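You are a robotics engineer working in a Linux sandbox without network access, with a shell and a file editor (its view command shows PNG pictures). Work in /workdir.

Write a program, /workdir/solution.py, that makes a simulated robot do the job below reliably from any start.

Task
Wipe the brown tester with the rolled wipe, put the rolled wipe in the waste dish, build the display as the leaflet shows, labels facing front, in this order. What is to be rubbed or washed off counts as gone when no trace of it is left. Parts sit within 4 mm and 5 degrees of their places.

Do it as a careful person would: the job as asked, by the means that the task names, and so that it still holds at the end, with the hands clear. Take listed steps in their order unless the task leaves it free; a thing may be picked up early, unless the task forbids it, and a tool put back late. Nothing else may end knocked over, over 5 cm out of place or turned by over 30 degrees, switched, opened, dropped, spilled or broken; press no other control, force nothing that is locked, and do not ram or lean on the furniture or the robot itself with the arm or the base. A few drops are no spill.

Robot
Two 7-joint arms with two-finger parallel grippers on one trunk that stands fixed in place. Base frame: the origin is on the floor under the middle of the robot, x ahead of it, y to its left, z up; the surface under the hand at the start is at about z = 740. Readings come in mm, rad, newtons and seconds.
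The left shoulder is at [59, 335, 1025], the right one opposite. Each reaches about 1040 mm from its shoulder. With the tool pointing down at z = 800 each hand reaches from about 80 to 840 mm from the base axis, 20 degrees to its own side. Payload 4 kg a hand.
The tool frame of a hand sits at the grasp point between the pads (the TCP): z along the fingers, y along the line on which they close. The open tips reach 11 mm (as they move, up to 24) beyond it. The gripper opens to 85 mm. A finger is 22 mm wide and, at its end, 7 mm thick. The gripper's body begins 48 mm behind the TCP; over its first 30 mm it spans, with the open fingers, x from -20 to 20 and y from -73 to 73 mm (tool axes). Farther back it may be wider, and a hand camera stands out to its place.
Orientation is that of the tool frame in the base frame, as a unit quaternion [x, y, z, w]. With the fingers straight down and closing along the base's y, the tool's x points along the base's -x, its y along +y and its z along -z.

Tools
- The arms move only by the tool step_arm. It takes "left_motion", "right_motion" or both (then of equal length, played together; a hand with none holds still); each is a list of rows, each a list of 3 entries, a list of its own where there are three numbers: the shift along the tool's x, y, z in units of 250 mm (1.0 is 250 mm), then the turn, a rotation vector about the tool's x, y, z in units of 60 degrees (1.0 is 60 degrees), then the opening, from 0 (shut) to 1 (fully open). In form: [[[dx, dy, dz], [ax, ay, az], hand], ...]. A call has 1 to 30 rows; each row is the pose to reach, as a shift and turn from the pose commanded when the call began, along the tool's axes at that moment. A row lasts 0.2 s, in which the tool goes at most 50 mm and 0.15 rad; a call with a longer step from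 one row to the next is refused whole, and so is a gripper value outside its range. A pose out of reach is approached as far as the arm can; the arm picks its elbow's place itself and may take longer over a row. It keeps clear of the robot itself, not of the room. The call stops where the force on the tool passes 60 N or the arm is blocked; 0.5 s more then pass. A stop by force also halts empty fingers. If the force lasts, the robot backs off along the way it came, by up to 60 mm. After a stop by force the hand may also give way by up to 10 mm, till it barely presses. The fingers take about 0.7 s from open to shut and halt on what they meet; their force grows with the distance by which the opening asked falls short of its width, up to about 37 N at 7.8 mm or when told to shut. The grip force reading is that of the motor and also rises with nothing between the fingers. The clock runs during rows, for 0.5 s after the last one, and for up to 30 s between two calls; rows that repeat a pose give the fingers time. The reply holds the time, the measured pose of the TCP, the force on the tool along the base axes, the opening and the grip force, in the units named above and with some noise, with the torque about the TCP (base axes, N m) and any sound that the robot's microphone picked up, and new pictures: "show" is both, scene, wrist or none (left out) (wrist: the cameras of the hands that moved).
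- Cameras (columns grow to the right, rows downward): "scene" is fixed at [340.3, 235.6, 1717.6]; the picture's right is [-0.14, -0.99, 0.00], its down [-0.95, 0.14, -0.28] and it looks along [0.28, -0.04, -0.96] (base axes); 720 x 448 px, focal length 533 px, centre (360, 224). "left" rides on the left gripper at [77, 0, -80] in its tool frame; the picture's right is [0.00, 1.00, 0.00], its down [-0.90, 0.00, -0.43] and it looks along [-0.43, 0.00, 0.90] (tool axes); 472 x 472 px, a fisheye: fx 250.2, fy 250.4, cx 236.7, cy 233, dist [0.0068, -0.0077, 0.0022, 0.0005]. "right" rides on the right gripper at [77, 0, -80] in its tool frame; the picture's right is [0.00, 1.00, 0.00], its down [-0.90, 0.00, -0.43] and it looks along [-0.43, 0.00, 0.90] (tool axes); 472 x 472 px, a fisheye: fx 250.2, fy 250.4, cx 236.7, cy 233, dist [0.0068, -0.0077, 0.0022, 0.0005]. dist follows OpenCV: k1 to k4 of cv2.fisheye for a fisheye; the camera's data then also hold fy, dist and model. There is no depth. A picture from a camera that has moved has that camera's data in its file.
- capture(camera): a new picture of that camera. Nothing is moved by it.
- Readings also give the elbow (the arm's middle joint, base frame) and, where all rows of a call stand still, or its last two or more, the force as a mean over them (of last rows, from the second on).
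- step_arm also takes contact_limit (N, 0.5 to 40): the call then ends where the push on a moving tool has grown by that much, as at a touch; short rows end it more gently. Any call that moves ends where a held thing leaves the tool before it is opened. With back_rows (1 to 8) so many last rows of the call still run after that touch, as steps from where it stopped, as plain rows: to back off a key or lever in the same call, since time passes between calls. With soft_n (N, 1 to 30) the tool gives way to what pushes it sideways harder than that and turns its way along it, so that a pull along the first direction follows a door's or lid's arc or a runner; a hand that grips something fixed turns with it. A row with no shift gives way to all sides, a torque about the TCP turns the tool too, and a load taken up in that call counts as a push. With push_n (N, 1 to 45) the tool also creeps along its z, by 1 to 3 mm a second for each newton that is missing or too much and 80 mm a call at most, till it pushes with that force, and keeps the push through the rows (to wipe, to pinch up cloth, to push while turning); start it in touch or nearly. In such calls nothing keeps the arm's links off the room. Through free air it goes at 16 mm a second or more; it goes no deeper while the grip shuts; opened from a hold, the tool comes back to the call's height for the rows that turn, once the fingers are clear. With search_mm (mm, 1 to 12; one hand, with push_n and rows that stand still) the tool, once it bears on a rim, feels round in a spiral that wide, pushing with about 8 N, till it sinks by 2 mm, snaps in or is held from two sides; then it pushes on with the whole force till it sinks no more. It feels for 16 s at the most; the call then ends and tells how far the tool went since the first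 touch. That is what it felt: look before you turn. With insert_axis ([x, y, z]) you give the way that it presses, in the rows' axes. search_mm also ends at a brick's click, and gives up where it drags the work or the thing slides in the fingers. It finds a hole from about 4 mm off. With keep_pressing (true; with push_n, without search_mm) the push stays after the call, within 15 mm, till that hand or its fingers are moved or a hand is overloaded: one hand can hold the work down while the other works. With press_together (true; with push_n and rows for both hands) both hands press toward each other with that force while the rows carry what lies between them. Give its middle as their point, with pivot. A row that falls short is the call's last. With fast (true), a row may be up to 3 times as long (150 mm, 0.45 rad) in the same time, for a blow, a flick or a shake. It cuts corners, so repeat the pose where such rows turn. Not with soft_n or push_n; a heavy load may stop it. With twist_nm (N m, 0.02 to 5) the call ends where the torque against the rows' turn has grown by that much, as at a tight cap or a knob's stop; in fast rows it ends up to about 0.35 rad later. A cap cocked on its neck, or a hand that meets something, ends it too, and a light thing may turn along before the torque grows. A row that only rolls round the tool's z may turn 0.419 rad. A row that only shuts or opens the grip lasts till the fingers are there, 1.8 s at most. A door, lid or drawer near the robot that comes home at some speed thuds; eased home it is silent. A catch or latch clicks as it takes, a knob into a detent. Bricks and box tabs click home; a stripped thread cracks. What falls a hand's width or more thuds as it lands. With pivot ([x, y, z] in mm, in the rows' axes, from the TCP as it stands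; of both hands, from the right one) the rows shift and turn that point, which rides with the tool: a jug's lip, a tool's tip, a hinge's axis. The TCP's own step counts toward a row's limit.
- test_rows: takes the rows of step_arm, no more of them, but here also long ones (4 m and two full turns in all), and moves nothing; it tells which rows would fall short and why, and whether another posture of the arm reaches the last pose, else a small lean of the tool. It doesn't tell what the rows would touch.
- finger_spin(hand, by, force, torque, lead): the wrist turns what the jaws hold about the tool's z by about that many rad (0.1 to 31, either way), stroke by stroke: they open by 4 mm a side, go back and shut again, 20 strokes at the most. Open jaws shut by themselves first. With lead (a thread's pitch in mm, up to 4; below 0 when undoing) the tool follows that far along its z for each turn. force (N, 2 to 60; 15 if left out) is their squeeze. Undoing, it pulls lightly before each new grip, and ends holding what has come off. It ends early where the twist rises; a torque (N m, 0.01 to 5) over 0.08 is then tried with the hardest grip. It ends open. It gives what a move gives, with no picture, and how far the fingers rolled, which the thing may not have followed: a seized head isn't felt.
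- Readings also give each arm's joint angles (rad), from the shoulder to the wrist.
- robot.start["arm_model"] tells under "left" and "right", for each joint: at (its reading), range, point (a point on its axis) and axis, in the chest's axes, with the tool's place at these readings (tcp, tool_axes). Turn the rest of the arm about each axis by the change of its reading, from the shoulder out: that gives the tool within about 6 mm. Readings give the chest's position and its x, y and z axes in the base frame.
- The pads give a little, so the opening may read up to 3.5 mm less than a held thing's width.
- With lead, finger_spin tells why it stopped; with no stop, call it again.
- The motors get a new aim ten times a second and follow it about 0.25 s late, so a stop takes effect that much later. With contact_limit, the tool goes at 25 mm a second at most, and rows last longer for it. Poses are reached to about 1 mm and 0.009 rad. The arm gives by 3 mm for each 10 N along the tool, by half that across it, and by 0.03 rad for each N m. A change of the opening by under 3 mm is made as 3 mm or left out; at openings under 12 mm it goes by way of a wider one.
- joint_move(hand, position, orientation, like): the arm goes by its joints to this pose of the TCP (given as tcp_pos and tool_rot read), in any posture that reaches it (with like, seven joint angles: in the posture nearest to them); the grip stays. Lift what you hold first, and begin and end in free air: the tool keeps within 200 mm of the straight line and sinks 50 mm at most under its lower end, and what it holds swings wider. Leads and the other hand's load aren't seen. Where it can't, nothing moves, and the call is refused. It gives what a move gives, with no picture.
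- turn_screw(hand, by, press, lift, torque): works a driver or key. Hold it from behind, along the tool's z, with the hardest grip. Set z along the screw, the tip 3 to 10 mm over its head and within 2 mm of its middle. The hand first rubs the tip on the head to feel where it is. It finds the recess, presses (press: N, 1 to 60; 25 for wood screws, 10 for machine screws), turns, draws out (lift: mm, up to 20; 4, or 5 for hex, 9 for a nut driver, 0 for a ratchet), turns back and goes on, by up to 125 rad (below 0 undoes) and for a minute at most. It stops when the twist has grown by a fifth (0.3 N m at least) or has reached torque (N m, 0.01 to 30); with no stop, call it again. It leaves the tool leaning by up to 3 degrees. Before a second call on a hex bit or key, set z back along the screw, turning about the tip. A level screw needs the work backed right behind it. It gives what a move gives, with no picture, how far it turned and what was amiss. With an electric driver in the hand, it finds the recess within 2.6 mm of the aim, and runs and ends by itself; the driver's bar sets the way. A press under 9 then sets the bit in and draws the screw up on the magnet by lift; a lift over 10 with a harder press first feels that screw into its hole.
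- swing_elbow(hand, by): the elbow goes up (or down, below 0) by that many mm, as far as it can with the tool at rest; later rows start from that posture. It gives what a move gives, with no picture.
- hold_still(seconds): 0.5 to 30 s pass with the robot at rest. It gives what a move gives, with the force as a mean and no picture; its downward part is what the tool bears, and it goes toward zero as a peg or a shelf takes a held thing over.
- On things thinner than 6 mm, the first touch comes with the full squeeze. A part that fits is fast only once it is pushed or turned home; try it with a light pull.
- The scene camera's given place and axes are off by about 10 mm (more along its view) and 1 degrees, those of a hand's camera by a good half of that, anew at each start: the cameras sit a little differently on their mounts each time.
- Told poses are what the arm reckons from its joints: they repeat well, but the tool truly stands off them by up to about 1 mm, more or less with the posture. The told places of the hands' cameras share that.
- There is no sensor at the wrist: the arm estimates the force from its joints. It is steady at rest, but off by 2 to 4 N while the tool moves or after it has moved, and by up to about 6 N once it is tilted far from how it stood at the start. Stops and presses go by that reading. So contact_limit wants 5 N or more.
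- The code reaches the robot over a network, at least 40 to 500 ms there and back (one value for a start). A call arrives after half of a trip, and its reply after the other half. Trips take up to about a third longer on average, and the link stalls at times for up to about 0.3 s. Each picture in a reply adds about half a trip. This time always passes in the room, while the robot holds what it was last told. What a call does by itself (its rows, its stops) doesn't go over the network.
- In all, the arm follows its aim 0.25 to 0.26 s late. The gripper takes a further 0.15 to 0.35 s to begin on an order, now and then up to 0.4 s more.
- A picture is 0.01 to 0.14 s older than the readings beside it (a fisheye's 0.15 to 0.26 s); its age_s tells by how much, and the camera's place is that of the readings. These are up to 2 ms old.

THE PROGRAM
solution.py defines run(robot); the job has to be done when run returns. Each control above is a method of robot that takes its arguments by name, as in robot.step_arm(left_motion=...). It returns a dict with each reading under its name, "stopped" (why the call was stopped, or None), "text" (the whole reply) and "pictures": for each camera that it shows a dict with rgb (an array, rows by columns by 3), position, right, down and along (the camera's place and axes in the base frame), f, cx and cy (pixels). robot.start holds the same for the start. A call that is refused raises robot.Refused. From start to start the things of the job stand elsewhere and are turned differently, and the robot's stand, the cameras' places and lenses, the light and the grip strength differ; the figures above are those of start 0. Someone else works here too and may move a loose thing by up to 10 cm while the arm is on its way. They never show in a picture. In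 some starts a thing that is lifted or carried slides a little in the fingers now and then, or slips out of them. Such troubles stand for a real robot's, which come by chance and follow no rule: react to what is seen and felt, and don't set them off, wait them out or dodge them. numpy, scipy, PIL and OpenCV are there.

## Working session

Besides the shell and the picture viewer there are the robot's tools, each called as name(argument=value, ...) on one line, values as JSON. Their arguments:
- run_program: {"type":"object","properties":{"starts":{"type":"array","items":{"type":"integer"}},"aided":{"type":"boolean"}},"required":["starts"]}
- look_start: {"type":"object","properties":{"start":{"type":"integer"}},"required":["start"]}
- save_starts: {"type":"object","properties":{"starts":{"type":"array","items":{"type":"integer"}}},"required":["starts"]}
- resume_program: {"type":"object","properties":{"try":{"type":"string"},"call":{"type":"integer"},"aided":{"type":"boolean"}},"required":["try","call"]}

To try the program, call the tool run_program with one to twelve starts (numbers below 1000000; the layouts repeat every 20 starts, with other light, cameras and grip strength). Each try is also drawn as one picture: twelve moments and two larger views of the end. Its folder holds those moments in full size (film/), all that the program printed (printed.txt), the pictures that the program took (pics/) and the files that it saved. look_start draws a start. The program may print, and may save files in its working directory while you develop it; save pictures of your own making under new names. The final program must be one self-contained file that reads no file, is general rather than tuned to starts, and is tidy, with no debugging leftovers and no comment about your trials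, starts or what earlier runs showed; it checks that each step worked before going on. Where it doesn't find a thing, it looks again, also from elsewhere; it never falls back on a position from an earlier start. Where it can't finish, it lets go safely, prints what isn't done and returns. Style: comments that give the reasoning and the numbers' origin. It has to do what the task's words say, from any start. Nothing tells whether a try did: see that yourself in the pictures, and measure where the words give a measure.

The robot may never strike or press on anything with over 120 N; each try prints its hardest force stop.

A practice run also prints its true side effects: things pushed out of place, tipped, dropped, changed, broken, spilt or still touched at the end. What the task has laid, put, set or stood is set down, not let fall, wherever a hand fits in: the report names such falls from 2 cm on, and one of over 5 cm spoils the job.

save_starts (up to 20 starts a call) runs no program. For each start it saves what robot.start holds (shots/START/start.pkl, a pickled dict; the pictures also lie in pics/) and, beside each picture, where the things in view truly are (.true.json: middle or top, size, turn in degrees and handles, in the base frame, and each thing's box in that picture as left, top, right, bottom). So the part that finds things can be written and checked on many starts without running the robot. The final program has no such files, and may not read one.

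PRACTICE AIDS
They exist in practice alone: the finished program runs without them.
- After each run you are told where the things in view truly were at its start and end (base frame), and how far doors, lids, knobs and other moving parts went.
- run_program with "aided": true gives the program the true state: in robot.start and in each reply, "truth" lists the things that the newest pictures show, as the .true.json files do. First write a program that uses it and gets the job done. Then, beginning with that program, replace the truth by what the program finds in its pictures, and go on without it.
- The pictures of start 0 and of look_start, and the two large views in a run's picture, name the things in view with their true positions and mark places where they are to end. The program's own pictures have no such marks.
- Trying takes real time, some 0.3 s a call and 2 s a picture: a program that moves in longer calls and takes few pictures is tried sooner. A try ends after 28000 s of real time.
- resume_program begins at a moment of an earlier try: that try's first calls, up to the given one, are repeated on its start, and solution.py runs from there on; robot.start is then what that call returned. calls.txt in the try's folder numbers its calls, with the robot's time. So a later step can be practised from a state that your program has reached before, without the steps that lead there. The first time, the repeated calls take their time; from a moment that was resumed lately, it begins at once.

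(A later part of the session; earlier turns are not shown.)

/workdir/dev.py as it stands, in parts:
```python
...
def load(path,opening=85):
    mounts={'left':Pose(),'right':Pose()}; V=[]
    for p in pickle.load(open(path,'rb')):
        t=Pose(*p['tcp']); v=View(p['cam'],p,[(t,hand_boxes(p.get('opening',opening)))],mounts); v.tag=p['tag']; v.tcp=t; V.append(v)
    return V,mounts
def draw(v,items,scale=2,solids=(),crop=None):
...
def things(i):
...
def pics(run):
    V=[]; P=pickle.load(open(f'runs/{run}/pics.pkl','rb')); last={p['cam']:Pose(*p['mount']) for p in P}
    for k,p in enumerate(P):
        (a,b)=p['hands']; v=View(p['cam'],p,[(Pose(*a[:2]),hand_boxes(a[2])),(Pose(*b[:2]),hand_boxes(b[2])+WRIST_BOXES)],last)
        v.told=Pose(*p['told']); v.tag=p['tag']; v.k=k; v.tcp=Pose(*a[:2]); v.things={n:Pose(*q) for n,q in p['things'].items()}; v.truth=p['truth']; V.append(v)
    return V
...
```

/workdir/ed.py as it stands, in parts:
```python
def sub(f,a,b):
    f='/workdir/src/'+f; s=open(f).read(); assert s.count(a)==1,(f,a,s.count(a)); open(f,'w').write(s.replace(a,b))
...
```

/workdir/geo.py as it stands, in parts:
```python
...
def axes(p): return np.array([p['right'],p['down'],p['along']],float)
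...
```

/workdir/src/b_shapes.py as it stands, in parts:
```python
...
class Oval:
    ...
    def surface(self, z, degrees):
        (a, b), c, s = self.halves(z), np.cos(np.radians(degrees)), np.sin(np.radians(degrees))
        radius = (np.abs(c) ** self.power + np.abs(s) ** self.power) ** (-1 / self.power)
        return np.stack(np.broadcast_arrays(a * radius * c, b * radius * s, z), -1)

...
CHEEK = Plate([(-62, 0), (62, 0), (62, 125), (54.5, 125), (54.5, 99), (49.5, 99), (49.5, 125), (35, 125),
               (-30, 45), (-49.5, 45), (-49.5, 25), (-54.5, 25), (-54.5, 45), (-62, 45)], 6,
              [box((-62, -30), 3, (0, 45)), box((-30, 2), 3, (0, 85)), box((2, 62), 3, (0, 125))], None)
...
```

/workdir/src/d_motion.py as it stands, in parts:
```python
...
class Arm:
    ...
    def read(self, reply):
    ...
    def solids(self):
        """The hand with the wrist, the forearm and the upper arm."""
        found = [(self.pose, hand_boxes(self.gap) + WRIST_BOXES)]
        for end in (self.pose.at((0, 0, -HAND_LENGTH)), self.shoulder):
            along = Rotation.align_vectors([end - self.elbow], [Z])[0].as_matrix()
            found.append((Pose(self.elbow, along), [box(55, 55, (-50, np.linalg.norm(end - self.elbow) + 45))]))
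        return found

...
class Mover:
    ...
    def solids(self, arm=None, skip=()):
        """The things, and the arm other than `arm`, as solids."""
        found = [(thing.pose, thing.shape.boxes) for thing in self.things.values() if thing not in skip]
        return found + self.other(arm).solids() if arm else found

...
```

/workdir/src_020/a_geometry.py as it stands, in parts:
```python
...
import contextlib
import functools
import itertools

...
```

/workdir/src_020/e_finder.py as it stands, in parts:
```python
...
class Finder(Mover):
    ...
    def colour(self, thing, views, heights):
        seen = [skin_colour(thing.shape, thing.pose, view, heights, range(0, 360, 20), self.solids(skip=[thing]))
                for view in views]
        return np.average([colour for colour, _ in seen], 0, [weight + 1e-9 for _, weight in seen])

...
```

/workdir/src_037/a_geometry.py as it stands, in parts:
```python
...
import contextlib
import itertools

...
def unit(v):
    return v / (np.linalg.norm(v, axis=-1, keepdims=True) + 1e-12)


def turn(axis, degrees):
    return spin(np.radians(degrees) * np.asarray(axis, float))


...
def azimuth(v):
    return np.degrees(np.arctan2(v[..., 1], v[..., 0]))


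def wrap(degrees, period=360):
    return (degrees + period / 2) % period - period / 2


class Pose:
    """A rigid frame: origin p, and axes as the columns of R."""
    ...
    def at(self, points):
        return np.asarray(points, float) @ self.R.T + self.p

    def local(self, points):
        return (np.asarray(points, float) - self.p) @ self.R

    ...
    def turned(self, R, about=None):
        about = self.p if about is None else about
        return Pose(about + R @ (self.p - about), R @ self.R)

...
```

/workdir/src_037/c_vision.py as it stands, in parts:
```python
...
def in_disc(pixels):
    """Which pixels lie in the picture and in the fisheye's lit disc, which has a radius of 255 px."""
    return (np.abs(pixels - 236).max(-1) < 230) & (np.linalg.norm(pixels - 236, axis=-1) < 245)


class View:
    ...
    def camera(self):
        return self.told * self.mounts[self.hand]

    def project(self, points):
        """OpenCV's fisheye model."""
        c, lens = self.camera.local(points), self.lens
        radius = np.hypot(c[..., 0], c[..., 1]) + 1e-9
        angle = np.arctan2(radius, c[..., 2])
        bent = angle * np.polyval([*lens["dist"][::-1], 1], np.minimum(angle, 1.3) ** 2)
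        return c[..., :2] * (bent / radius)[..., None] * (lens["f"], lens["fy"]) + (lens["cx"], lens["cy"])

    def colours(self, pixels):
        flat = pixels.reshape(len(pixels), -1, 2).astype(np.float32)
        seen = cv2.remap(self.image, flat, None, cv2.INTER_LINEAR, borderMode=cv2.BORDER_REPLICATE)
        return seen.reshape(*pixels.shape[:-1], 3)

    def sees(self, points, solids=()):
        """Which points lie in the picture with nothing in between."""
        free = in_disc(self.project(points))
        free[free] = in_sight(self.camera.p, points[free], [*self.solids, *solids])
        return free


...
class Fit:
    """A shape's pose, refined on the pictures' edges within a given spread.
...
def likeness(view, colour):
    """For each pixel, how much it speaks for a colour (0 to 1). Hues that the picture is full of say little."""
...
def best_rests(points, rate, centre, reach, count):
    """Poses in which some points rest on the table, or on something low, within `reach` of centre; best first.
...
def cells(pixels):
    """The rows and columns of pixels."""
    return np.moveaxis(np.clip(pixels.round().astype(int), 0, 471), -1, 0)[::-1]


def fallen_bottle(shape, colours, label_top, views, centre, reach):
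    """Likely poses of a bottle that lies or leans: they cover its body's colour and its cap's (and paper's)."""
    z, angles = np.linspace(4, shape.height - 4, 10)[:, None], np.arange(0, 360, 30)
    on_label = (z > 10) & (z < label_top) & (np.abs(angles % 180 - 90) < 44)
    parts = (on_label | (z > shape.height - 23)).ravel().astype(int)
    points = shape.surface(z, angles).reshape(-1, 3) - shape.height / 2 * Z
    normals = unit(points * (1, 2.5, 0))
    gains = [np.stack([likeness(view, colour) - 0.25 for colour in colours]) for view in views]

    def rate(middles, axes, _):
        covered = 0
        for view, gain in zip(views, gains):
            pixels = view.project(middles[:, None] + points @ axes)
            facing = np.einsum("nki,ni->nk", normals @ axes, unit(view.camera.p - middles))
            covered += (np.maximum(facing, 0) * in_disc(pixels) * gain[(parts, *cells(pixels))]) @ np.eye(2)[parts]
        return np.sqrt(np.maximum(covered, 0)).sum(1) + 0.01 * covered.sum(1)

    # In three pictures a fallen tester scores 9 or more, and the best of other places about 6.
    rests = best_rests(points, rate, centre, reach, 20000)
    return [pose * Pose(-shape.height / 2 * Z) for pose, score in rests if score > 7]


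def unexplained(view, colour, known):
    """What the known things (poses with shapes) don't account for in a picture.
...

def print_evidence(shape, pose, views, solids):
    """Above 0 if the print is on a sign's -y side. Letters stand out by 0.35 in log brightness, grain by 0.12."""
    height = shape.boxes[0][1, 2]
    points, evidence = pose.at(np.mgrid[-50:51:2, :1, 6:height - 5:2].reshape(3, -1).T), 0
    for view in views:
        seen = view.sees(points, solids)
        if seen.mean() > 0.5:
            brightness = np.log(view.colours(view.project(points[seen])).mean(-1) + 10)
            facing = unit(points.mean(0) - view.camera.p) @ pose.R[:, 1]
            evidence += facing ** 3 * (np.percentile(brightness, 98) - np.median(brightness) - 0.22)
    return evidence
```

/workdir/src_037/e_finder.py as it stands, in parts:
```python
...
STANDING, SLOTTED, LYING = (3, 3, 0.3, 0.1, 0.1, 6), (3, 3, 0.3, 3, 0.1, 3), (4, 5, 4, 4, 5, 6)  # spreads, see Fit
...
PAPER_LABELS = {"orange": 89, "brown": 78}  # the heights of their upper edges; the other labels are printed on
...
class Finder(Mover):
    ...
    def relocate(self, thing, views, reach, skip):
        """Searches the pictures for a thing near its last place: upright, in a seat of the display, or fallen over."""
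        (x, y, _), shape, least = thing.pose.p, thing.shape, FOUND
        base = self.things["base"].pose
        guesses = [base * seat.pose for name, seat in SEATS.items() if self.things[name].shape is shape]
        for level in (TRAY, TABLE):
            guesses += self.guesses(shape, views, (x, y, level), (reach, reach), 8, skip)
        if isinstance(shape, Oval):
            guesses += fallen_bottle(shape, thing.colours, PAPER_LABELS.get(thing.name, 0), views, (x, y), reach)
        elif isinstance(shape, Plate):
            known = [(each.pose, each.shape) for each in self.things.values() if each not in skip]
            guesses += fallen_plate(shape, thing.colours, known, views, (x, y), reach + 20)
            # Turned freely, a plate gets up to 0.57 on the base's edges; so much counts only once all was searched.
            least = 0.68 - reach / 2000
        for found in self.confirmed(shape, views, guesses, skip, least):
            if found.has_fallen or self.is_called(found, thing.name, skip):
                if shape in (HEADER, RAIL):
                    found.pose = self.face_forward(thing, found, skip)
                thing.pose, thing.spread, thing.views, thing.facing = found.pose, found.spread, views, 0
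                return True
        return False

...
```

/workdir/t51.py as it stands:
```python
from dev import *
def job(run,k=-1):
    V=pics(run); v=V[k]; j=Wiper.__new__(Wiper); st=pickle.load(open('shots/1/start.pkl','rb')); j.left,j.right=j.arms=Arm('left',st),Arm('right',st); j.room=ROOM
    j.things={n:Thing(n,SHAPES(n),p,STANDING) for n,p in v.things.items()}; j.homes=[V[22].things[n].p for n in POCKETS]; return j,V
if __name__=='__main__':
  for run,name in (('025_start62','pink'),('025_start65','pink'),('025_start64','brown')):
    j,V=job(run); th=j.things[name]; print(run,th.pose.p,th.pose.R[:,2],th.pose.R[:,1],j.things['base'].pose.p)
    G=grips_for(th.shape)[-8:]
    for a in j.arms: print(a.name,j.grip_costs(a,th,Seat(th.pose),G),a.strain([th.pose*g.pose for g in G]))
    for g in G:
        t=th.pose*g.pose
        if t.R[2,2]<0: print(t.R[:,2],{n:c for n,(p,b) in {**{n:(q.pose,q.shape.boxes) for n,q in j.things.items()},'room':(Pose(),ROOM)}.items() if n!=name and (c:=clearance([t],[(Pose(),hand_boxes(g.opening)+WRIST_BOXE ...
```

```bash
cd /workdir && cp -r src src_038 && cat ed.py && python3 - <<'E'
from ed import *
s=open('src/c_vision.py').read()
a=s.index('def fallen_bottle'); b=s.index('def print_evidence')
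new='''def unexplained(view, colours, known):
    """What the known things (poses with shapes) don't account for in a picture.

    That is each pixel's likeness to some colours, and its distance to the next edge of each of 12 directions.
    """
    slopes = np.array([cv2.Sobel(np.log(view.image + 20), cv2.CV_32F, *way) for way in ((1, 0), (0, 1))])
    gx, gy = np.take_along_axis(slopes, (slopes ** 2).sum(0).argmax(-1)[None, ..., None], -1)[..., 0]
    edges = cv2.Canny(np.int16(gx * 1000), np.int16(gy * 1000), 150, 300, L2gradient=True)
    free = np.ones_like(edges)
    for pose, shape in known:
        points, tangents, _ = shape.outline(pose.local(view.camera.p))
        dashes = view.project(pose.at(np.stack([points - 3 * tangents, points + 3 * tangents], 1)))
        seen = view.sees(pose.at(points), [(pose, shape.hiders)])
        cv2.polylines(edges, dashes[seen].round().astype(np.int32), False, 0, 4)
        for low, high in shape.boxes:
            grid = np.stack(np.meshgrid(*np.linspace(low, high, 5).T), -1).reshape(-1, 3)
            cv2.fillConvexPoly(free, cv2.convexHull(view.project(pose.at(grid)).astype(np.int32)), 0)
    gains = [cv2.GaussianBlur(np.minimum(likeness(view, colour), 0.5) * 2 - 0.3, (0, 0), 2) for colour in colours]
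    askew = np.abs(wrap(np.degrees(np.arctan2(gx, -gy)) - np.arange(0, 180, 15)[:, None, None], 180)) > 13
    return free * gains, np.stack([cv2.distanceTransform(np.uint8(off | (edges == 0)), cv2.DIST_L2, 3) for off in askew])


def on_edges(distances, coarse, pixels, steps):
    """How well each pixel lies on an edge that runs along its step."""
    near = np.exp(-0.5 * (distances / (2 + 5 * coarse)) ** 2)
    near -= 0.7 * near.mean(0) + 0.1  # where edges run all ways, a match says little
    matches = near[(np.round(azimuth(steps) / 15).astype(int) % 12, *cells(pixels))]
    return matches * in_disc(pixels) * np.minimum(np.linalg.norm(steps, axis=-1) / 3, 1)


def fallen_bottle(shape, colours, label_top, known, views, centre, reach):
    """Likely poses of a bottle that lies or leans.

    Its sides run along edges, and it covers its body's colour and its cap's, which is also that of paper.
    """
    z, angles = np.linspace(4, shape.height - 4, 10)[:, None], np.arange(0, 360, 30)
    on_label = (z > 10) & (z < label_top) & (np.abs(angles % 180 - 90) < 44)
    parts = (on_label | (z > shape.height - 23)).ravel().astype(int)
    points = shape.surface(z, angles).reshape(-1, 3) - shape.height / 2 * Z
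    normals = unit(points * (1, 2.5, 0))
    maps = [unexplained(view, colours, known) for view in views]

    def rate(middles, axes, coarse):
        covered = outlined = 0
        for view, (gains, distances) in zip(views, maps):
            pixels = view.project(middles[:, None] + points @ axes)
            facing = np.einsum("nki,ni->nk", normals @ axes, unit(view.camera.p - middles))
            covered += (np.maximum(facing, 0) * in_disc(pixels) * gains[(parts, *cells(pixels))]) @ np.eye(2)[parts]
            # The outline is where a ring of points reaches farthest to each side.
            rings = pixels.reshape(len(pixels), len(z), -1, 2)
            across = (rings[:, -1] - rings[:, 0]).mean(1)[:, ::-1] * (1, -1)
            reaches = np.einsum("nki,ni->nk", rings[:, 3], across)
            for side in (reaches.argmin(1), reaches.argmax(1)):
                line = rings[np.arange(len(rings)), :, side]
                outlined += on_edges(distances, coarse, line, np.gradient(line, axis=1)).mean(1)
        return np.sqrt(np.maximum(covered, 0)).sum(1) / KK + outlined

    rests = best_rests(points, rate, centre, reach, 20000)
    return [pose * Pose(-shape.height / 2 * Z) for pose, score in rests if score > 0]


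def fallen_plate(shape, colour, known, views, centre, reach):
    """Likely poses of a plate that lies or leans: its outline runs along edges, and its face covers its colour."""
    middle, (rim_points, tangents, _) = shape.face.mean(0), shape.edges[:, ::shape.edges.shape[1] // 30]
    points = np.vstack([rim_points, rim_points + 4 * tangents, shape.face[::len(shape.face) // 14]]) - middle
    maps, n = [unexplained(view, [colour], known) for view in views], len(rim_points)

    def rate(middles, axes, coarse):
        score = 0
        for view, (gains, distances) in zip(views, maps):
            outline, ahead, face = np.split(view.project(middles[:, None] + points @ axes), (n, 2 * n), 1)
            score += on_edges(distances, coarse, outline, ahead - outline).mean(1)
            facing = np.abs((axes[:, 1] * unit(view.camera.p - middles)).sum(1))
            score += (gains[(0, *cells(face))] * in_disc(face)).mean(1) * np.sqrt(facing)
        return score

    return [pose * Pose(-middle) for pose, _ in best_rests(rim_points - middle, rate, centre, reach, 80000)]


'''
open('src/c_vision.py','w').write(s[:a]+new.replace('KK','KK[0]')+'KK=[3]\n'+s[b:])
sub('e_finder.py','''        if isinstance(shape, Oval):
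            guesses += fallen_bottle(shape, thing.colours, PAPER_LABELS.get(thing.name, 0), views, (x, y), reach)
        elif isinstance(shape, Plate):
            known = [(each.pose, each.shape) for each in self.things.values() if each not in skip]
''','''        known = [(each.pose, each.shape) for each in self.things.values() if each not in skip]
        if isinstance(shape, Oval):
            guesses += fallen_bottle(shape, thing.colours, PAPER_LABELS.get(thing.name, 0), known, views, (x, y), reach)
        elif isinstance(shape, Plate):
''')
E
cat > t76.py <<'E'
from t60 import *
import dev
# run, name, call of the relocate, centre of the thing (None: not on the table)
C=[('025_start62','pink',167),('025_start64','orange',225),('025_start64','brown',225),('025_start65','pink',168),('026_start72','brown',340),('026_start72','orange',381),('033_start84','pink',183),('033_start86','orange',354),('033_start88','brown',259),('034_start89','brown',402),('037_start109','orange',377),('038_start110','brown',69),
   ('033_start81','brown',367),('033_start84','brown',307),('035_start103','grey',454),('037_start108','brown',392)]
def setup(run,name,call,more=0):
    V=pics(run); P=pickle.load(open(f'runs/{run}/pics.pkl','rb')); ks=[k for k,p in enumerate(P) if 'look_around' in p['tag'] and call-14<p['n']<=call][-3:]
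    j,_=job(run,ks[0]); th=j.things[name]; th.colours=colours(run,name); ks+=list(range(ks[-1]+1,ks[-1]+1+more))
    return j,th,[V[k] for k in ks if k<len(V)]
if __name__=='__main__':
  ims=[]; best0=dev.best_rests
  def br(*a):
      global RESTS; RESTS=best0(*a); return RESTS
  dev.best_rests=br; dev.KK[0]=float(sys.argv[1]); reach=int(sys.argv[2])
  for c in C[int(sys.argv[3])::2]:
    j,th,vs=setup(*c); t=time.time(); skip=[th]+([j.things['orange'],j.things['brown']] if c[0] in('025_start64',) or c[2]==340 else [])
    known=[(e.pose,e.shape) for e in j.things.values() if e not in skip]
    G=fallen_bottle(th.shape,th.colours,PAPER_LABELS.get(c[1],0),known,vs,th.pose.p[:2],reach); so=j.solids(skip=skip)
    F=[Fit(th.shape,g,vs,LYING,so) for g in G]; k=int(np.argmax([f.support*(f.count>40) for f in F])) if F else None
    mid=lambda p:p.at((0,0,th.shape.height/2))
    if F:
        far=[s for (p,s) in RESTS if np.linalg.norm(p.p-mid(F[k].pose))>50]
        print(*c,len(vs),'rank',k,'score %.1f top %.1f other %.1f sup %.2f'%(RESTS[k][1],RESTS[0][1],max(far+[0]),F[k].support),mid(F[k].pose).round(),'%.0fs'%(time.time()-t),flush=True)
    ims.append(np.hstack([draw(v,[(th.shape,F[k].pose)] if F else [],scale=1,crop=80) for v in (vs*3)[:3]]))
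  cv2.imwrite(f'v/a{sys.argv[3]}.png',np.vstack(ims))
E
export OMP_NUM_THREADS=1 OPENBLAS_NUM_THREADS=1; (python3 t76.py 3 200 0 > v/o0.txt 2>&1 &  python3 t76.py 3 200 1 > v/o1.txt 2>&1; wait); cat v/o0.txt v/o1.txt; python3 -c "
import cv2,numpy as np
cv2.imwrite('v/a.png',np.hstack([cv2.imread('v/a0.png'),cv2.imread('v/a1.png')]))"
```

```text
def sub(f,a,b):
    f='/workdir/src/'+f; s=open(f).read(); assert s.count(a)==1,(f,a,s.count(a)); open(f,'w').write(s.replace(a,b))
def cut(f,a,b,new):
    f='/workdir/src/'+f; s=open(f).read(); i=s.index(a); j=s.index(b,i) if b else len(s); open(f,'w').write(s[:i]+new+s[j:])
025_start62 pink 167 3 rank 0 score 7.0 top 7.0 other 0.0 sup 0.68 [527. -64. 754.] 7s
025_start64 brown 225 3 rank 2 score 6.1 top 6.2 other 0.0 sup 0.43 [ 604. -170.  762.] 7s
026_start72 brown 340 3 rank 2 score 6.8 top 7.1 other 0.0 sup 0.76 [ 506. -158.  763.] 9s
033_start84 pink 183 3 rank 3 score 7.1 top 7.2 other 0.0 sup 0.68 [ 538. -428.  760.] 7s
033_start88 brown 259 3 rank 4 score 2.7 top 2.8 other 2.8 sup 0.55 [591.  -6. 790.] 8s
037_start109 orange 377 3 rank 1 score 6.5 top 6.5 other 0.0 sup 0.76 [ 618. -205.  771.] 7s
033_start81 brown 367 3 rank 4 score 3.5 top 3.5 other 0.0 sup 0.33 [530. -44. 757.] 8s
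035_start103 grey 454 3 rank 2 score 3.2 top 3.4 other 3.1 sup 0.43 [ 471. -303.  757.] 8s
025_start64 orange 225 3 rank 3 score 7.9 top 7.9 other 0.0 sup 0.73 [ 594. -174.  763.] 6s
025_start65 pink 168 3 rank 2 score 4.0 top 4.1 other 0.0 sup 0.74 [692.  42. 762.] 7s
026_start72 orange 381 3 rank 3 score 4.6 top 4.7 other 0.0 sup 0.76 [590. 162. 810.] 8s
033_start86 orange 354 3 rank 1 score 2.6 top 2.7 other 2.7 sup 0.45 [605.  52. 768.] 11s
034_start89 brown 402 3 rank 5 score 6.2 top 6.4 other 0.0 sup 0.64 [445. -91. 753.] 9s
038_start110 brown 69 3 rank 1 score 5.0 top 5.0 other 0.0 sup 0.67 [ 568. -123.  776.] 7s
033_start84 brown 307 3 rank 5 score 3.0 top 3.1 other 0.0 sup 0.40 [ 536. -294.  758.] 11s
037_start108 brown 392 3 rank 5 score 3.1 top 3.3 other 3.3 sup 0.54 [782. -90. 819.] 7s
```

View /workdir/v/a.png

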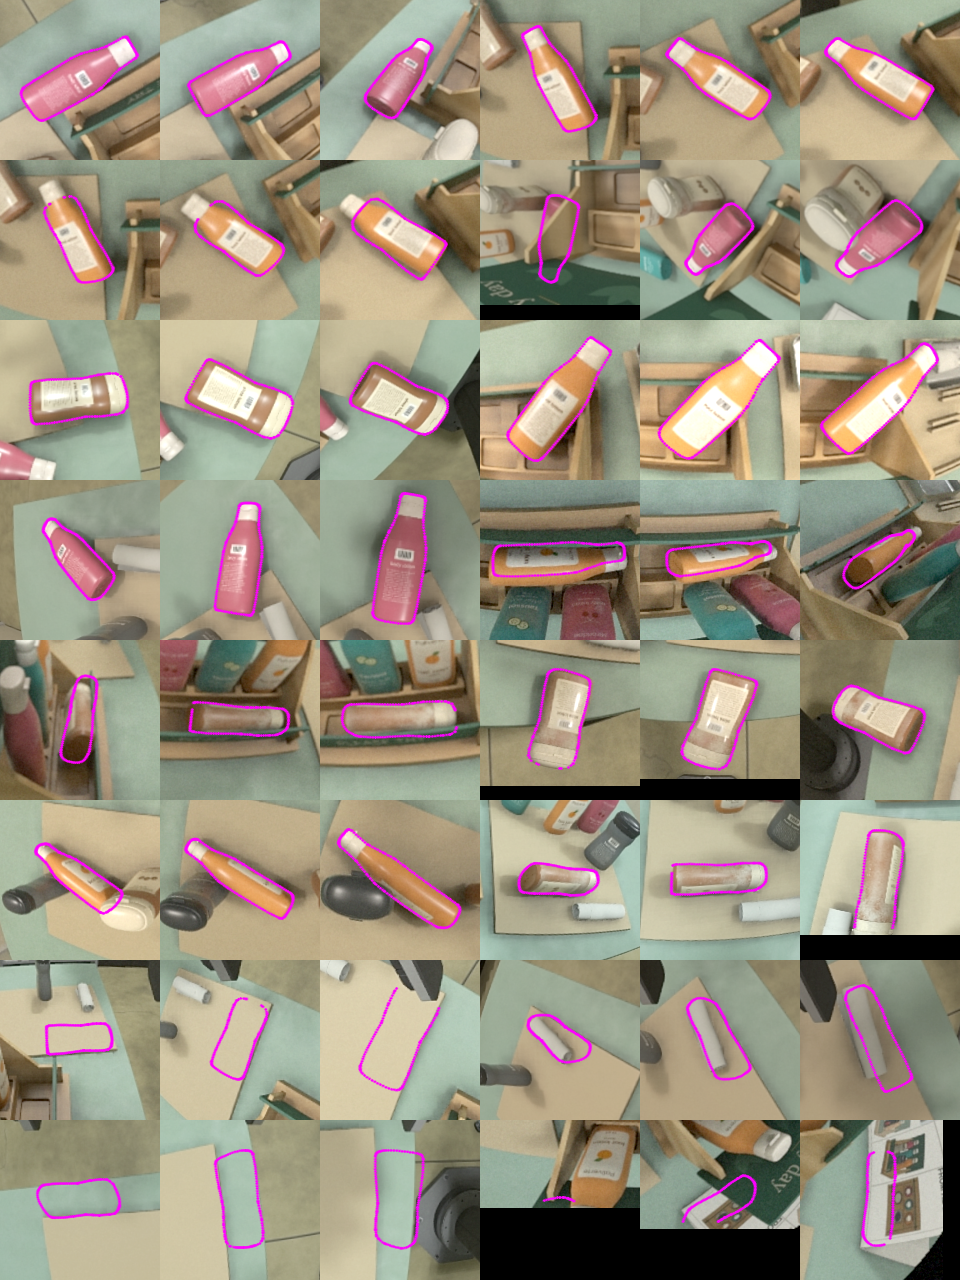

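```bash
cd /workdir && python3 - <<'E'
from ed import *
sub('c_vision.py','return free * gains,','return (free+(1-free)*KK[1]) * gains,')
sub('c_vision.py','KK=[3]','KK=[3,0]')
s=open('t76.py').read().replace("reach=int(sys.argv[2])","reach=int(sys.argv[2]); dev.KK[1]=float(sys.argv[4])").replace("('025_start64','brown',225),","('025_start62','pink',167),")
open('t76.py','w').write(s)
E
export OMP_NUM_THREADS=1 OPENBLAS_NUM_THREADS=1; for p in "3 200 1" "5 200 1" "5 115 1" "5 200 .6"; do set -- $p; echo "== $p"; (python3 t76.py $1 $2 0 $3 > v/o0.txt 2>&1 &  python3 t76.py $1 $2 1 $3 > v/o1.txt 2>&1; wait); sleep 8; cat v/o0.txt v/o1.txt | sed -E 's/_start/_/; s/ +/ /g; s/ rank//; s/score//' | awk '!s[$1 $2]++'; done
```

```text
== 3 200 1
025_62 pink 167 3 1  6.9 top 7.0 other 0.0 sup 0.68 [527. -64. 754.] 7s
026_72 brown 340 3 1  7.2 top 7.2 other 0.0 sup 0.76 [ 506. -158. 763.] 7s
033_84 pink 183 3 5  7.1 top 7.2 other 0.0 sup 0.68 [ 538. -428. 760.] 8s
033_88 brown 259 3 4  4.7 top 4.9 other 0.0 sup 0.55 [598. -4. 777.] 7s
037_109 orange 377 3 0  6.7 top 6.7 other 0.0 sup 0.76 [ 618. -205. 771.] 8s
033_81 brown 367 3 5  4.0 top 4.3 other 4.1 sup 0.59 [603. 186. 766.] 7s
035_103 grey 454 3 0  3.4 top 3.4 other 3.1 sup 0.44 [ 471. -302. 756.] 7s
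025_64 orange 225 3 1  7.9 top 8.0 other 0.0 sup 0.74 [ 594. -174. 763.] 8s
025_65 pink 168 3 1  4.2 top 4.3 other 0.0 sup 0.73 [692. 42. 762.] 7s
026_72 orange 381 3 1  6.6 top 6.7 other 0.0 sup 0.76 [590. 162. 810.] 6s
033_86 orange 354 3 3  4.7 top 4.9 other 0.0 sup 0.79 [605. 51. 783.] 7s
034_89 brown 402 3 3  6.2 top 6.4 other 0.0 sup 0.64 [445. -91. 754.] 7s
038_110 brown 69 3 0  4.9 top 4.9 other 4.4 sup 0.67 [ 568. -123. 776.] 9s
033_84 brown 307 3 1  4.7 top 4.8 other 0.0 sup 0.64 [599. 10. 772.] 7s
037_108 brown 392 3 2  4.5 top 4.6 other 0.0 sup 0.61 [604. 5. 765.] 8s
== 5 200 1
025_62 pink 167 3 0  5.7 top 5.7 other 0.0 sup 0.68 [527. -64. 754.] 7s
026_72 brown 340 3 4  5.6 top 5.7 other 0.0 sup 0.76 [ 506. -158. 763.] 6s
033_84 pink 183 3 2  5.8 top 6.0 other 0.0 sup 0.68 [ 538. -428. 760.] 7s
033_88 brown 259 3 3  3.8 top 4.0 other 0.0 sup 0.67 [595. -5. 785.] 6s
037_109 orange 377 3 2  5.2 top 5.3 other 0.0 sup 0.76 [ 618. -205. 771.] 6s
033_81 brown 367 3 2  3.8 top 3.9 other 3.6 sup 0.60 [605. 171. 765.] 6s
035_103 grey 454 3 2  3.1 top 3.3 other 3.3 sup 0.43 [ 471. -303. 757.] 7s
025_64 orange 225 3 4  6.2 top 6.4 other 0.0 sup 0.73 [ 594. -174. 763.] 7s
025_65 pink 168 3 1  3.5 top 3.5 other 0.0 sup 0.73 [692. 42. 762.] 7s
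026_72 orange 381 3 0  5.1 top 5.1 other 0.0 sup 0.76 [590. 162. 810.] 7s
033_86 orange 354 3 3  3.7 top 3.8 other 0.0 sup 0.80 [605. 51. 783.] 8s
034_89 brown 402 3 1  4.4 top 4.9 other 4.0 sup 0.64 [445. -91. 753.] 7s
038_110 brown 69 3 3  3.5 top 4.0 other 4.0 sup 0.49 [638. 143. 781.] 6s
033_84 brown 307 3 0  4.2 top 4.2 other 0.0 sup 0.66 [600. 10. 771.] 6s
037_108 brown 392 3 2  3.8 top 3.9 other 3.8 sup 0.57 [603. 31. 766.] 7s
== 5 115 1
025_62 pink 167 3 1  5.7 top 5.7 other 0.0 sup 0.68 [527. -64. 754.] 7s
026_72 brown 340 3 2  5.7 top 5.7 other 0.0 sup 0.76 [ 506. -158. 763.] 7s
033_84 pink 183 3 4  5.8 top 5.9 other 0.0 sup 0.68 [ 538. -428. 760.] 7s
033_88 brown 259 3 4  3.9 top 3.9 other 0.0 sup 0.68 [595. -5. 786.] 7s
037_109 orange 377 3 4  5.1 top 5.3 other 0.0 sup 0.76 [ 618. -205. 771.] 8s
033_81 brown 367 3 1  3.9 top 3.9 other 0.0 sup 0.54 [603. 201. 767.] 7s
035_103 grey 454 3 0  3.4 top 3.4 other 3.2 sup 0.42 [ 470. -280. 756.] 6s
025_64 orange 225 3 5  6.3 top 6.5 other 0.0 sup 0.73 [ 594. -174. 763.] 7s
025_65 pink 168 3 0  3.7 top 3.7 other 0.0 sup 0.74 [692. 42. 762.] 6s
026_72 orange 381 3 0  5.1 top 5.1 other 0.0 sup 0.76 [590. 162. 810.] 7s
033_86 orange 354 3 1  3.6 top 3.7 other 0.0 sup 0.80 [605. 51. 783.] 7s
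034_89 brown 402 3 3  5.0 top 5.1 other 0.0 sup 0.64 [445. -91. 754.] 7s
038_110 brown 69 3 5  3.6 top 3.7 other 3.6 sup 0.59 [646. 90. 770.] 7s
033_84 brown 307 3 2  4.0 top 4.1 other 0.0 sup 0.62 [598. -18. 775.] 8s
037_108 brown 392 3 3  3.7 top 3.7 other 0.0 sup 0.53 [602. -7. 769.] 7s
== 5 200 .6
025_62 pink 167 3 1  5.7 top 5.7 other 0.0 sup 0.68 [527. -64. 753.] 7s
026_72 brown 340 3 2  5.6 top 5.6 other 0.0 sup 0.76 [ 506. -158. 763.] 6s
033_84 pink 183 3 0  5.8 top 5.8 other 0.0 sup 0.69 [ 538. -428. 760.] 7s
033_88 brown 259 3 2  3.4 top 3.6 other 0.0 sup 0.67 [595. -5. 785.] 6s
037_109 orange 377 3 2  5.3 top 5.4 other 0.0 sup 0.76 [ 618. -205. 771.] 7s
033_81 brown 367 3 2  3.7 top 3.7 other 0.0 sup 0.58 [604. 168. 766.] 8s
035_103 grey 454 3 0  3.4 top 3.4 other 3.2 sup 0.44 [ 471. -307. 756.] 6s
025_64 orange 225 3 5  6.3 top 6.4 other 0.0 sup 0.73 [ 594. -174. 763.] 6s
025_65 pink 168 3 2  3.1 top 3.2 other 3.0 sup 0.73 [692. 42. 763.] 8s
026_72 orange 381 3 0  4.8 top 4.8 other 0.0 sup 0.76 [590. 162. 810.] 6s
033_86 orange 354 3 2  3.3 top 3.3 other 0.0 sup 0.79 [605. 51. 782.] 7s
034_89 brown 402 3 1  4.9 top 5.0 other 4.0 sup 0.64 [445. -91. 754.] 6s
038_110 brown 69 3 1  4.2 top 4.4 other 3.3 sup 0.67 [ 568. -123. 776.] 8s
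033_84 brown 307 3 3  3.8 top 4.0 other 0.0 sup 0.65 [599. 10. 772.] 7s
037_108 brown 392 3 1  3.7 top 3.7 other 3.2 sup 0.62 [603. 30. 766.] 7s
```

```bash
cd /workdir && python3 - <<'E'
from ed import *
s=open('src/c_vision.py').read()
a=s.index('def unexplained'); b=s.index('def print_evidence')
new='''def unexplained(view, known):
    """What the known things (poses with shapes) don't account for in a picture.

    That is the pixels beside them, and each pixel's distance to the next other edge of each of 12 directions.
    """
    slopes = np.array([cv2.Sobel(np.log(view.image + 20), cv2.CV_32F, *way) for way in ((1, 0), (0, 1))])
    gx, gy = np.take_along_axis(slopes, (slopes ** 2).sum(0).argmax(-1)[None, ..., None], -1)[..., 0]
    edges = cv2.Canny(np.int16(gx * 1000), np.int16(gy * 1000), 150, 300, L2gradient=True)
    beside = np.ones_like(edges)
    for pose, shape in known:
        points, tangents, _ = shape.outline(pose.local(view.camera.p))
        dashes = view.project(pose.at(np.stack([points - 3 * tangents, points + 3 * tangents], 1)))
        seen = view.sees(pose.at(points), [(pose, shape.hiders)])
        cv2.polylines(edges, dashes[seen].round().astype(np.int32), False, 0, 4)
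        for low, high in shape.boxes:
            grid = np.stack(np.meshgrid(*np.linspace(low, high, 5).T), -1).reshape(-1, 3)
            cv2.fillConvexPoly(beside, cv2.convexHull(view.project(pose.at(grid)).astype(np.int32)), 0)
    askew = np.abs(wrap(np.degrees(np.arctan2(gx, -gy)) - np.arange(0, 180, 15)[:, None, None], 180)) > 13
    return beside, np.stack([cv2.distanceTransform(np.uint8(off | (edges == 0)), cv2.DIST_L2, 3) for off in askew])


def on_edges(distances, coarse, pixels, steps):
    """How well each line of pixels lies on edges that run along its steps."""
    near = np.exp(-0.5 * (distances / (2 + 5 * coarse)) ** 2)
    near -= 0.7 * near.mean(0) + 0.1  # where edges run all ways, a match says little
    matches = near[(np.round(azimuth(steps) / 15).astype(int) % 12, *cells(pixels))]
    return (matches * in_disc(pixels) * np.minimum(np.linalg.norm(steps, axis=-1) / 3, 1)).mean(1)


def fallen_bottle(shape, colours, label_top, known, views, centre, reach):
    """Likely poses of a bottle that lies or leans: they cover its body's colour and its cap's (and paper's).

    Dust gives it the colour of the wood, so beside the known things its outline is searched for as well.
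    """
    z, angles = np.linspace(4, shape.height - 4, 10)[:, None], np.arange(0, 360, 30)
    on_label = (z > 10) & (z < label_top) & (np.abs(angles % 180 - 90) < 44)
    parts = (on_label | (z > shape.height - 23)).ravel().astype(int)
    points = shape.surface(z, angles).reshape(-1, 3) - shape.height / 2 * Z
    normals = unit(points * (1, 2.5, 0))
    maps = [(np.stack([likeness(view, colour) - 0.25 for colour in colours]), *unexplained(view, known))
            for view in views]

    def rate(by_outline, middles, axes, coarse):
        covered = outlined = 0
        for view, (gain, beside, distances) in zip(views, maps):
            pixels = view.project(middles[:, None] + points @ axes)
            facing = np.einsum("nki,ni->nk", normals @ axes, unit(view.camera.p - middles))
            gains = (gain * beside if by_outline else gain)[(parts, *cells(pixels))]
            covered += (np.maximum(facing, 0) * in_disc(pixels) * gains) @ np.eye(2)[parts]
            if by_outline:  # it runs where the rings of points reach farthest to each side
                rings = pixels.reshape(len(pixels), len(z), -1, 2)
                reaches = np.einsum("nki,ni->nk", rings[:, 3], (rings[:, -1, 0] - rings[:, 0, 0])[:, ::-1] * (1, -1))
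                for side in (reaches.argmin(1), reaches.argmax(1)):
                    line = rings[np.arange(len(rings)), :, side]
                    outlined += on_edges(distances, coarse, line, np.gradient(line, axis=1))
        return np.sqrt(np.maximum(covered, 0)).sum(1) + 0.01 * covered.sum(1) + 3 * outlined

    # In three pictures a fallen tester scores 9 or more by colour, and the best of other places about 6.
    return [pose * Pose(-shape.height / 2 * Z) for by_outline, least in ((False, 7), (True, 7 * len(views) ** 0.5))
            for pose, score in best_rests(points, functools.partial(rate, by_outline), centre, reach, 20000)
            if score > least]


def fallen_plate(shape, colour, known, views, centre, reach):
    """Likely poses of a plate that lies or leans: its outline runs along edges, and its face covers its colour."""
    middle, (rim_points, tangents, _) = shape.face.mean(0), shape.edges[:, ::shape.edges.shape[1] // 30]
    points = np.vstack([rim_points, rim_points + 4 * tangents, shape.face[::len(shape.face) // 14]]) - middle
    maps = [(cv2.GaussianBlur(np.minimum(likeness(view, colour), 0.5) * 2 - 0.3, (0, 0), 2), *unexplained(view, known))
            for view in views]

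    def rate(middles, axes, coarse):
        score, n = 0, len(rim_points)
        for view, (gain, beside, distances) in zip(views, maps):
            outline, ahead, face = np.split(view.project(middles[:, None] + points @ axes), (n, 2 * n), 1)
            facing = np.abs((axes[:, 1] * unit(view.camera.p - middles)).sum(1))
            score += on_edges(distances, coarse, outline, ahead - outline)
            score += ((gain * beside)[tuple(cells(face))] * in_disc(face)).mean(1) * np.sqrt(facing)
        return score

    return [pose * Pose(-middle) for pose, _ in best_rests(rim_points - middle, rate, centre, reach, 80000)]


'''
open('src/c_vision.py','w').write(s[:a]+new+s[b:])
sub('a_geometry.py','import itertools','import functools\nimport itertools')
s=open('t76.py').read()
s=s.replace("global RESTS; RESTS=best0(*a); return RESTS","RESTS.append(best0(*a)); return RESTS[-1]").replace("dev.KK[0]=float(sys.argv[1]); ","").replace("; dev.KK[1]=float(sys.argv[4])","").replace("j,th,vs=setup(*c);","RESTS=[]; j,th,vs=setup(*c,int(sys.argv[1]));")
a=s.index("    if F:\n"); b=s.index("    ims.append")
s=s[:a]+"    print(*c,len(vs),'colour %.1f outline %.1f (least %.1f)'%(RESTS[0][0][1],RESTS[1][0][1],7*len(vs)**.5),*(('sup %.2f'%F[k].support,mid(F[k].pose).round()) if F else ()),'%.0fs'%(time.time()-t),flush=True)\n"+s[b:]
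open('t76.py','w').write(s)
E
export OMP_NUM_THREADS=1 OPENBLAS_NUM_THREADS=1; for p in "0 115" "6 200"; do set -- $p; echo "== $p"; python3 t76.py $1 $2 0 > v/o0.txt 2>&1 &  python3 t76.py $1 $2 1 > v/o1.txt 2>&1; wait; cat v/o0.txt v/o1.txt | sed -E 's/_start/_/; s/ +/ /g; s/ rank//; s/score//' | awk '!s[$1 $2]++'; done
```

```text
== 0 115
025_62 pink 167 3 colour 10.8 outline 21.8 (least 12.1) sup 0.69 [527. -64. 754.] 13s
026_72 brown 340 3 colour 12.0 outline 21.8 (least 12.1) sup 0.76 [ 506. -158. 763.] 12s
033_84 pink 183 3 colour 11.1 outline 22.2 (least 12.1) sup 0.68 [ 538. -428. 760.] 13s
033_88 brown 259 3 colour 7.9 outline 8.1 (least 12.1) sup 0.44 [616. -33. 773.] 10s
037_109 orange 377 3 colour 9.8 outline 18.9 (least 12.1) sup 0.76 [ 618. -205. 771.] 10s
033_81 brown 367 3 colour 6.0 outline 9.8 (least 12.1) 12s
035_103 grey 454 3 colour 1.6 outline 10.0 (least 12.1) 9s
025_64 orange 225 3 colour 12.4 outline 24.3 (least 12.1) sup 0.73 [ 594. -174. 763.] 12s
025_65 pink 168 3 colour 7.5 outline 12.4 (least 12.1) sup 0.74 [692. 42. 762.] 11s
026_72 orange 381 3 colour 10.3 outline 13.1 (least 12.1) sup 0.76 [590. 162. 810.] 10s
033_86 orange 354 3 colour 9.6 outline 8.2 (least 12.1) sup 0.80 [605. 51. 783.] 11s
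034_89 brown 402 3 colour 9.4 outline 19.0 (least 12.1) sup 0.64 [445. -91. 754.] 11s
038_110 brown 69 3 colour 4.6 outline 10.7 (least 12.1) 10s
033_84 brown 307 3 colour 6.0 outline 8.6 (least 12.1) 10s
037_108 brown 392 3 colour 6.2 outline 9.8 (least 12.1) 10s
== 6 200
025_62 pink 167 3 colour 10.4 outline 21.5 (least 12.1) sup 0.68 [527. -64. 753.] 11s
026_72 brown 340 9 colour 11.5 outline 33.9 (least 21.0) sup 0.71 [ 506. -158. 763.] 34s
033_84 pink 183 9 colour 10.7 outline 33.9 (least 21.0) sup 0.60 [ 537. -429. 760.] 34s
033_88 brown 259 9 colour 9.0 outline 20.3 (least 21.0) sup 0.52 [642. 118. 749.] 36s
037_109 orange 377 9 colour 8.0 outline 25.6 (least 21.0) sup 0.47 [ 618. -205. 771.] 32s
033_81 brown 367 9 colour 8.3 outline 17.6 (least 21.0) sup 0.41 [637. 91. 768.] 30s
035_103 grey 454 9 colour 2.8 outline 21.2 (least 21.0) sup 0.34 [ 473. -196. 760.] 31s
025_64 orange 225 9 colour 11.6 outline 31.6 (least 21.0) sup 0.43 [ 593. -174. 763.] 36s
025_65 pink 168 3 colour 7.4 outline 12.0 (least 12.1) sup 0.74 [692. 42. 762.] 10s
026_72 orange 381 9 colour 15.3 outline 24.1 (least 21.0) sup 0.69 [590. 162. 811.] 32s
033_86 orange 354 3 colour 9.5 outline 8.2 (least 12.1) sup 0.80 [605. 51. 783.] 10s
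034_89 brown 402 9 colour 7.3 outline 20.6 (least 21.0) sup 0.49 [661. 55. 755.] 39s
038_110 brown 69 9 colour 7.5 outline 35.9 (least 21.0) sup 0.60 [ 568. -123. 776.] 34s
033_84 brown 307 9 colour 8.9 outline 17.9 (least 21.0) sup 0.41 [627. -71. 759.] 31s
037_108 brown 392 9 colour 9.2 outline 19.0 (least 21.0) sup 0.29 [619. -87. 755.] 30s
```

```bash
cd /workdir && cat > t77.py <<'E'
from t60 import *
run,name='038_start52','first cheek'
V=pics(run); TWIN=Pose().turned(turn(unit(np.array([-1.,0,1])),180),np.array([0,0,62.3]))
ims=[]
for ks,reach in (([47,48,49],200),([62,63,64],115),(list(range(62,77)),330)):
    j,_=job(run,ks[0]); th=j.things[name]; th.colours=colours(run,name); vs=[V[k] for k in ks]
    known=[(t.pose,t.shape) for t in j.things.values() if t is not th]; so=j.solids(skip=[th])
    G=fallen_plate(CHEEK,th.colours,known,vs,th.pose.p[:2],reach+20)
    F=sorted([Fit(CHEEK,g,vs,LYING,so) for g in G],key=lambda f:-f.support)
    T=sorted([Fit(CHEEK,f.pose*TWIN,vs,LYING,so) for f in F],key=lambda f:-f.support)
    print(len(G),[(f.pose.p.round(),round(f.pose.tilt),round(f.support,2)) for f in F[:3]],'\n twins',[(f.pose.p.round(),round(f.pose.tilt),round(f.support,2)) for f in T[:3]])
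    if len(ks)==3: ims.append(np.hstack([draw(v,[(CHEEK,f.pose)],scale=2,crop=130) for f in (F[0],T[0]) for v in vs[:3]]))
cv2.imwrite('v/a.png',np.vstack(ims))
E
python3 t77.py
```

```text
21 [(array([780., 477., 809.]), 74, np.float64(0.89)), (array([786., 334., 820.]), 94, np.float64(0.67)), (array([779., 449., 813.]), 60, np.float64(0.61))] 
 twins [(array([796., 334., 810.]), 70, np.float64(0.81)), (array([773., 474., 816.]), 67, np.float64(0.56)), (array([733., 449., 857.]), 132, np.float64(0.55))]
21 [(array([676., 332., 805.]), 90, np.float64(0.54)), (array([676., 332., 805.]), 90, np.float64(0.54)), (array([676., 332., 805.]), 90, np.float64(0.54))] 
 twins [(array([676., 332., 805.]), 90, np.float64(0.54)), (array([676., 332., 805.]), 90, np.float64(0.54)), (array([676., 332., 805.]), 90, np.float64(0.54))]
21 [(array([676., 332., 806.]), 90, np.float64(0.58)), (array([710., 273., 750.]), 25, np.float64(0.54)), (array([710., 274., 749.]), 25, np.float64(0.53))] 
 twins [(array([676., 332., 806.]), 90, np.float64(0.6)), (array([676., 332., 806.]), 90, np.float64(0.6)), (array([676., 332., 806.]), 90, np.float64(0.6))]
```

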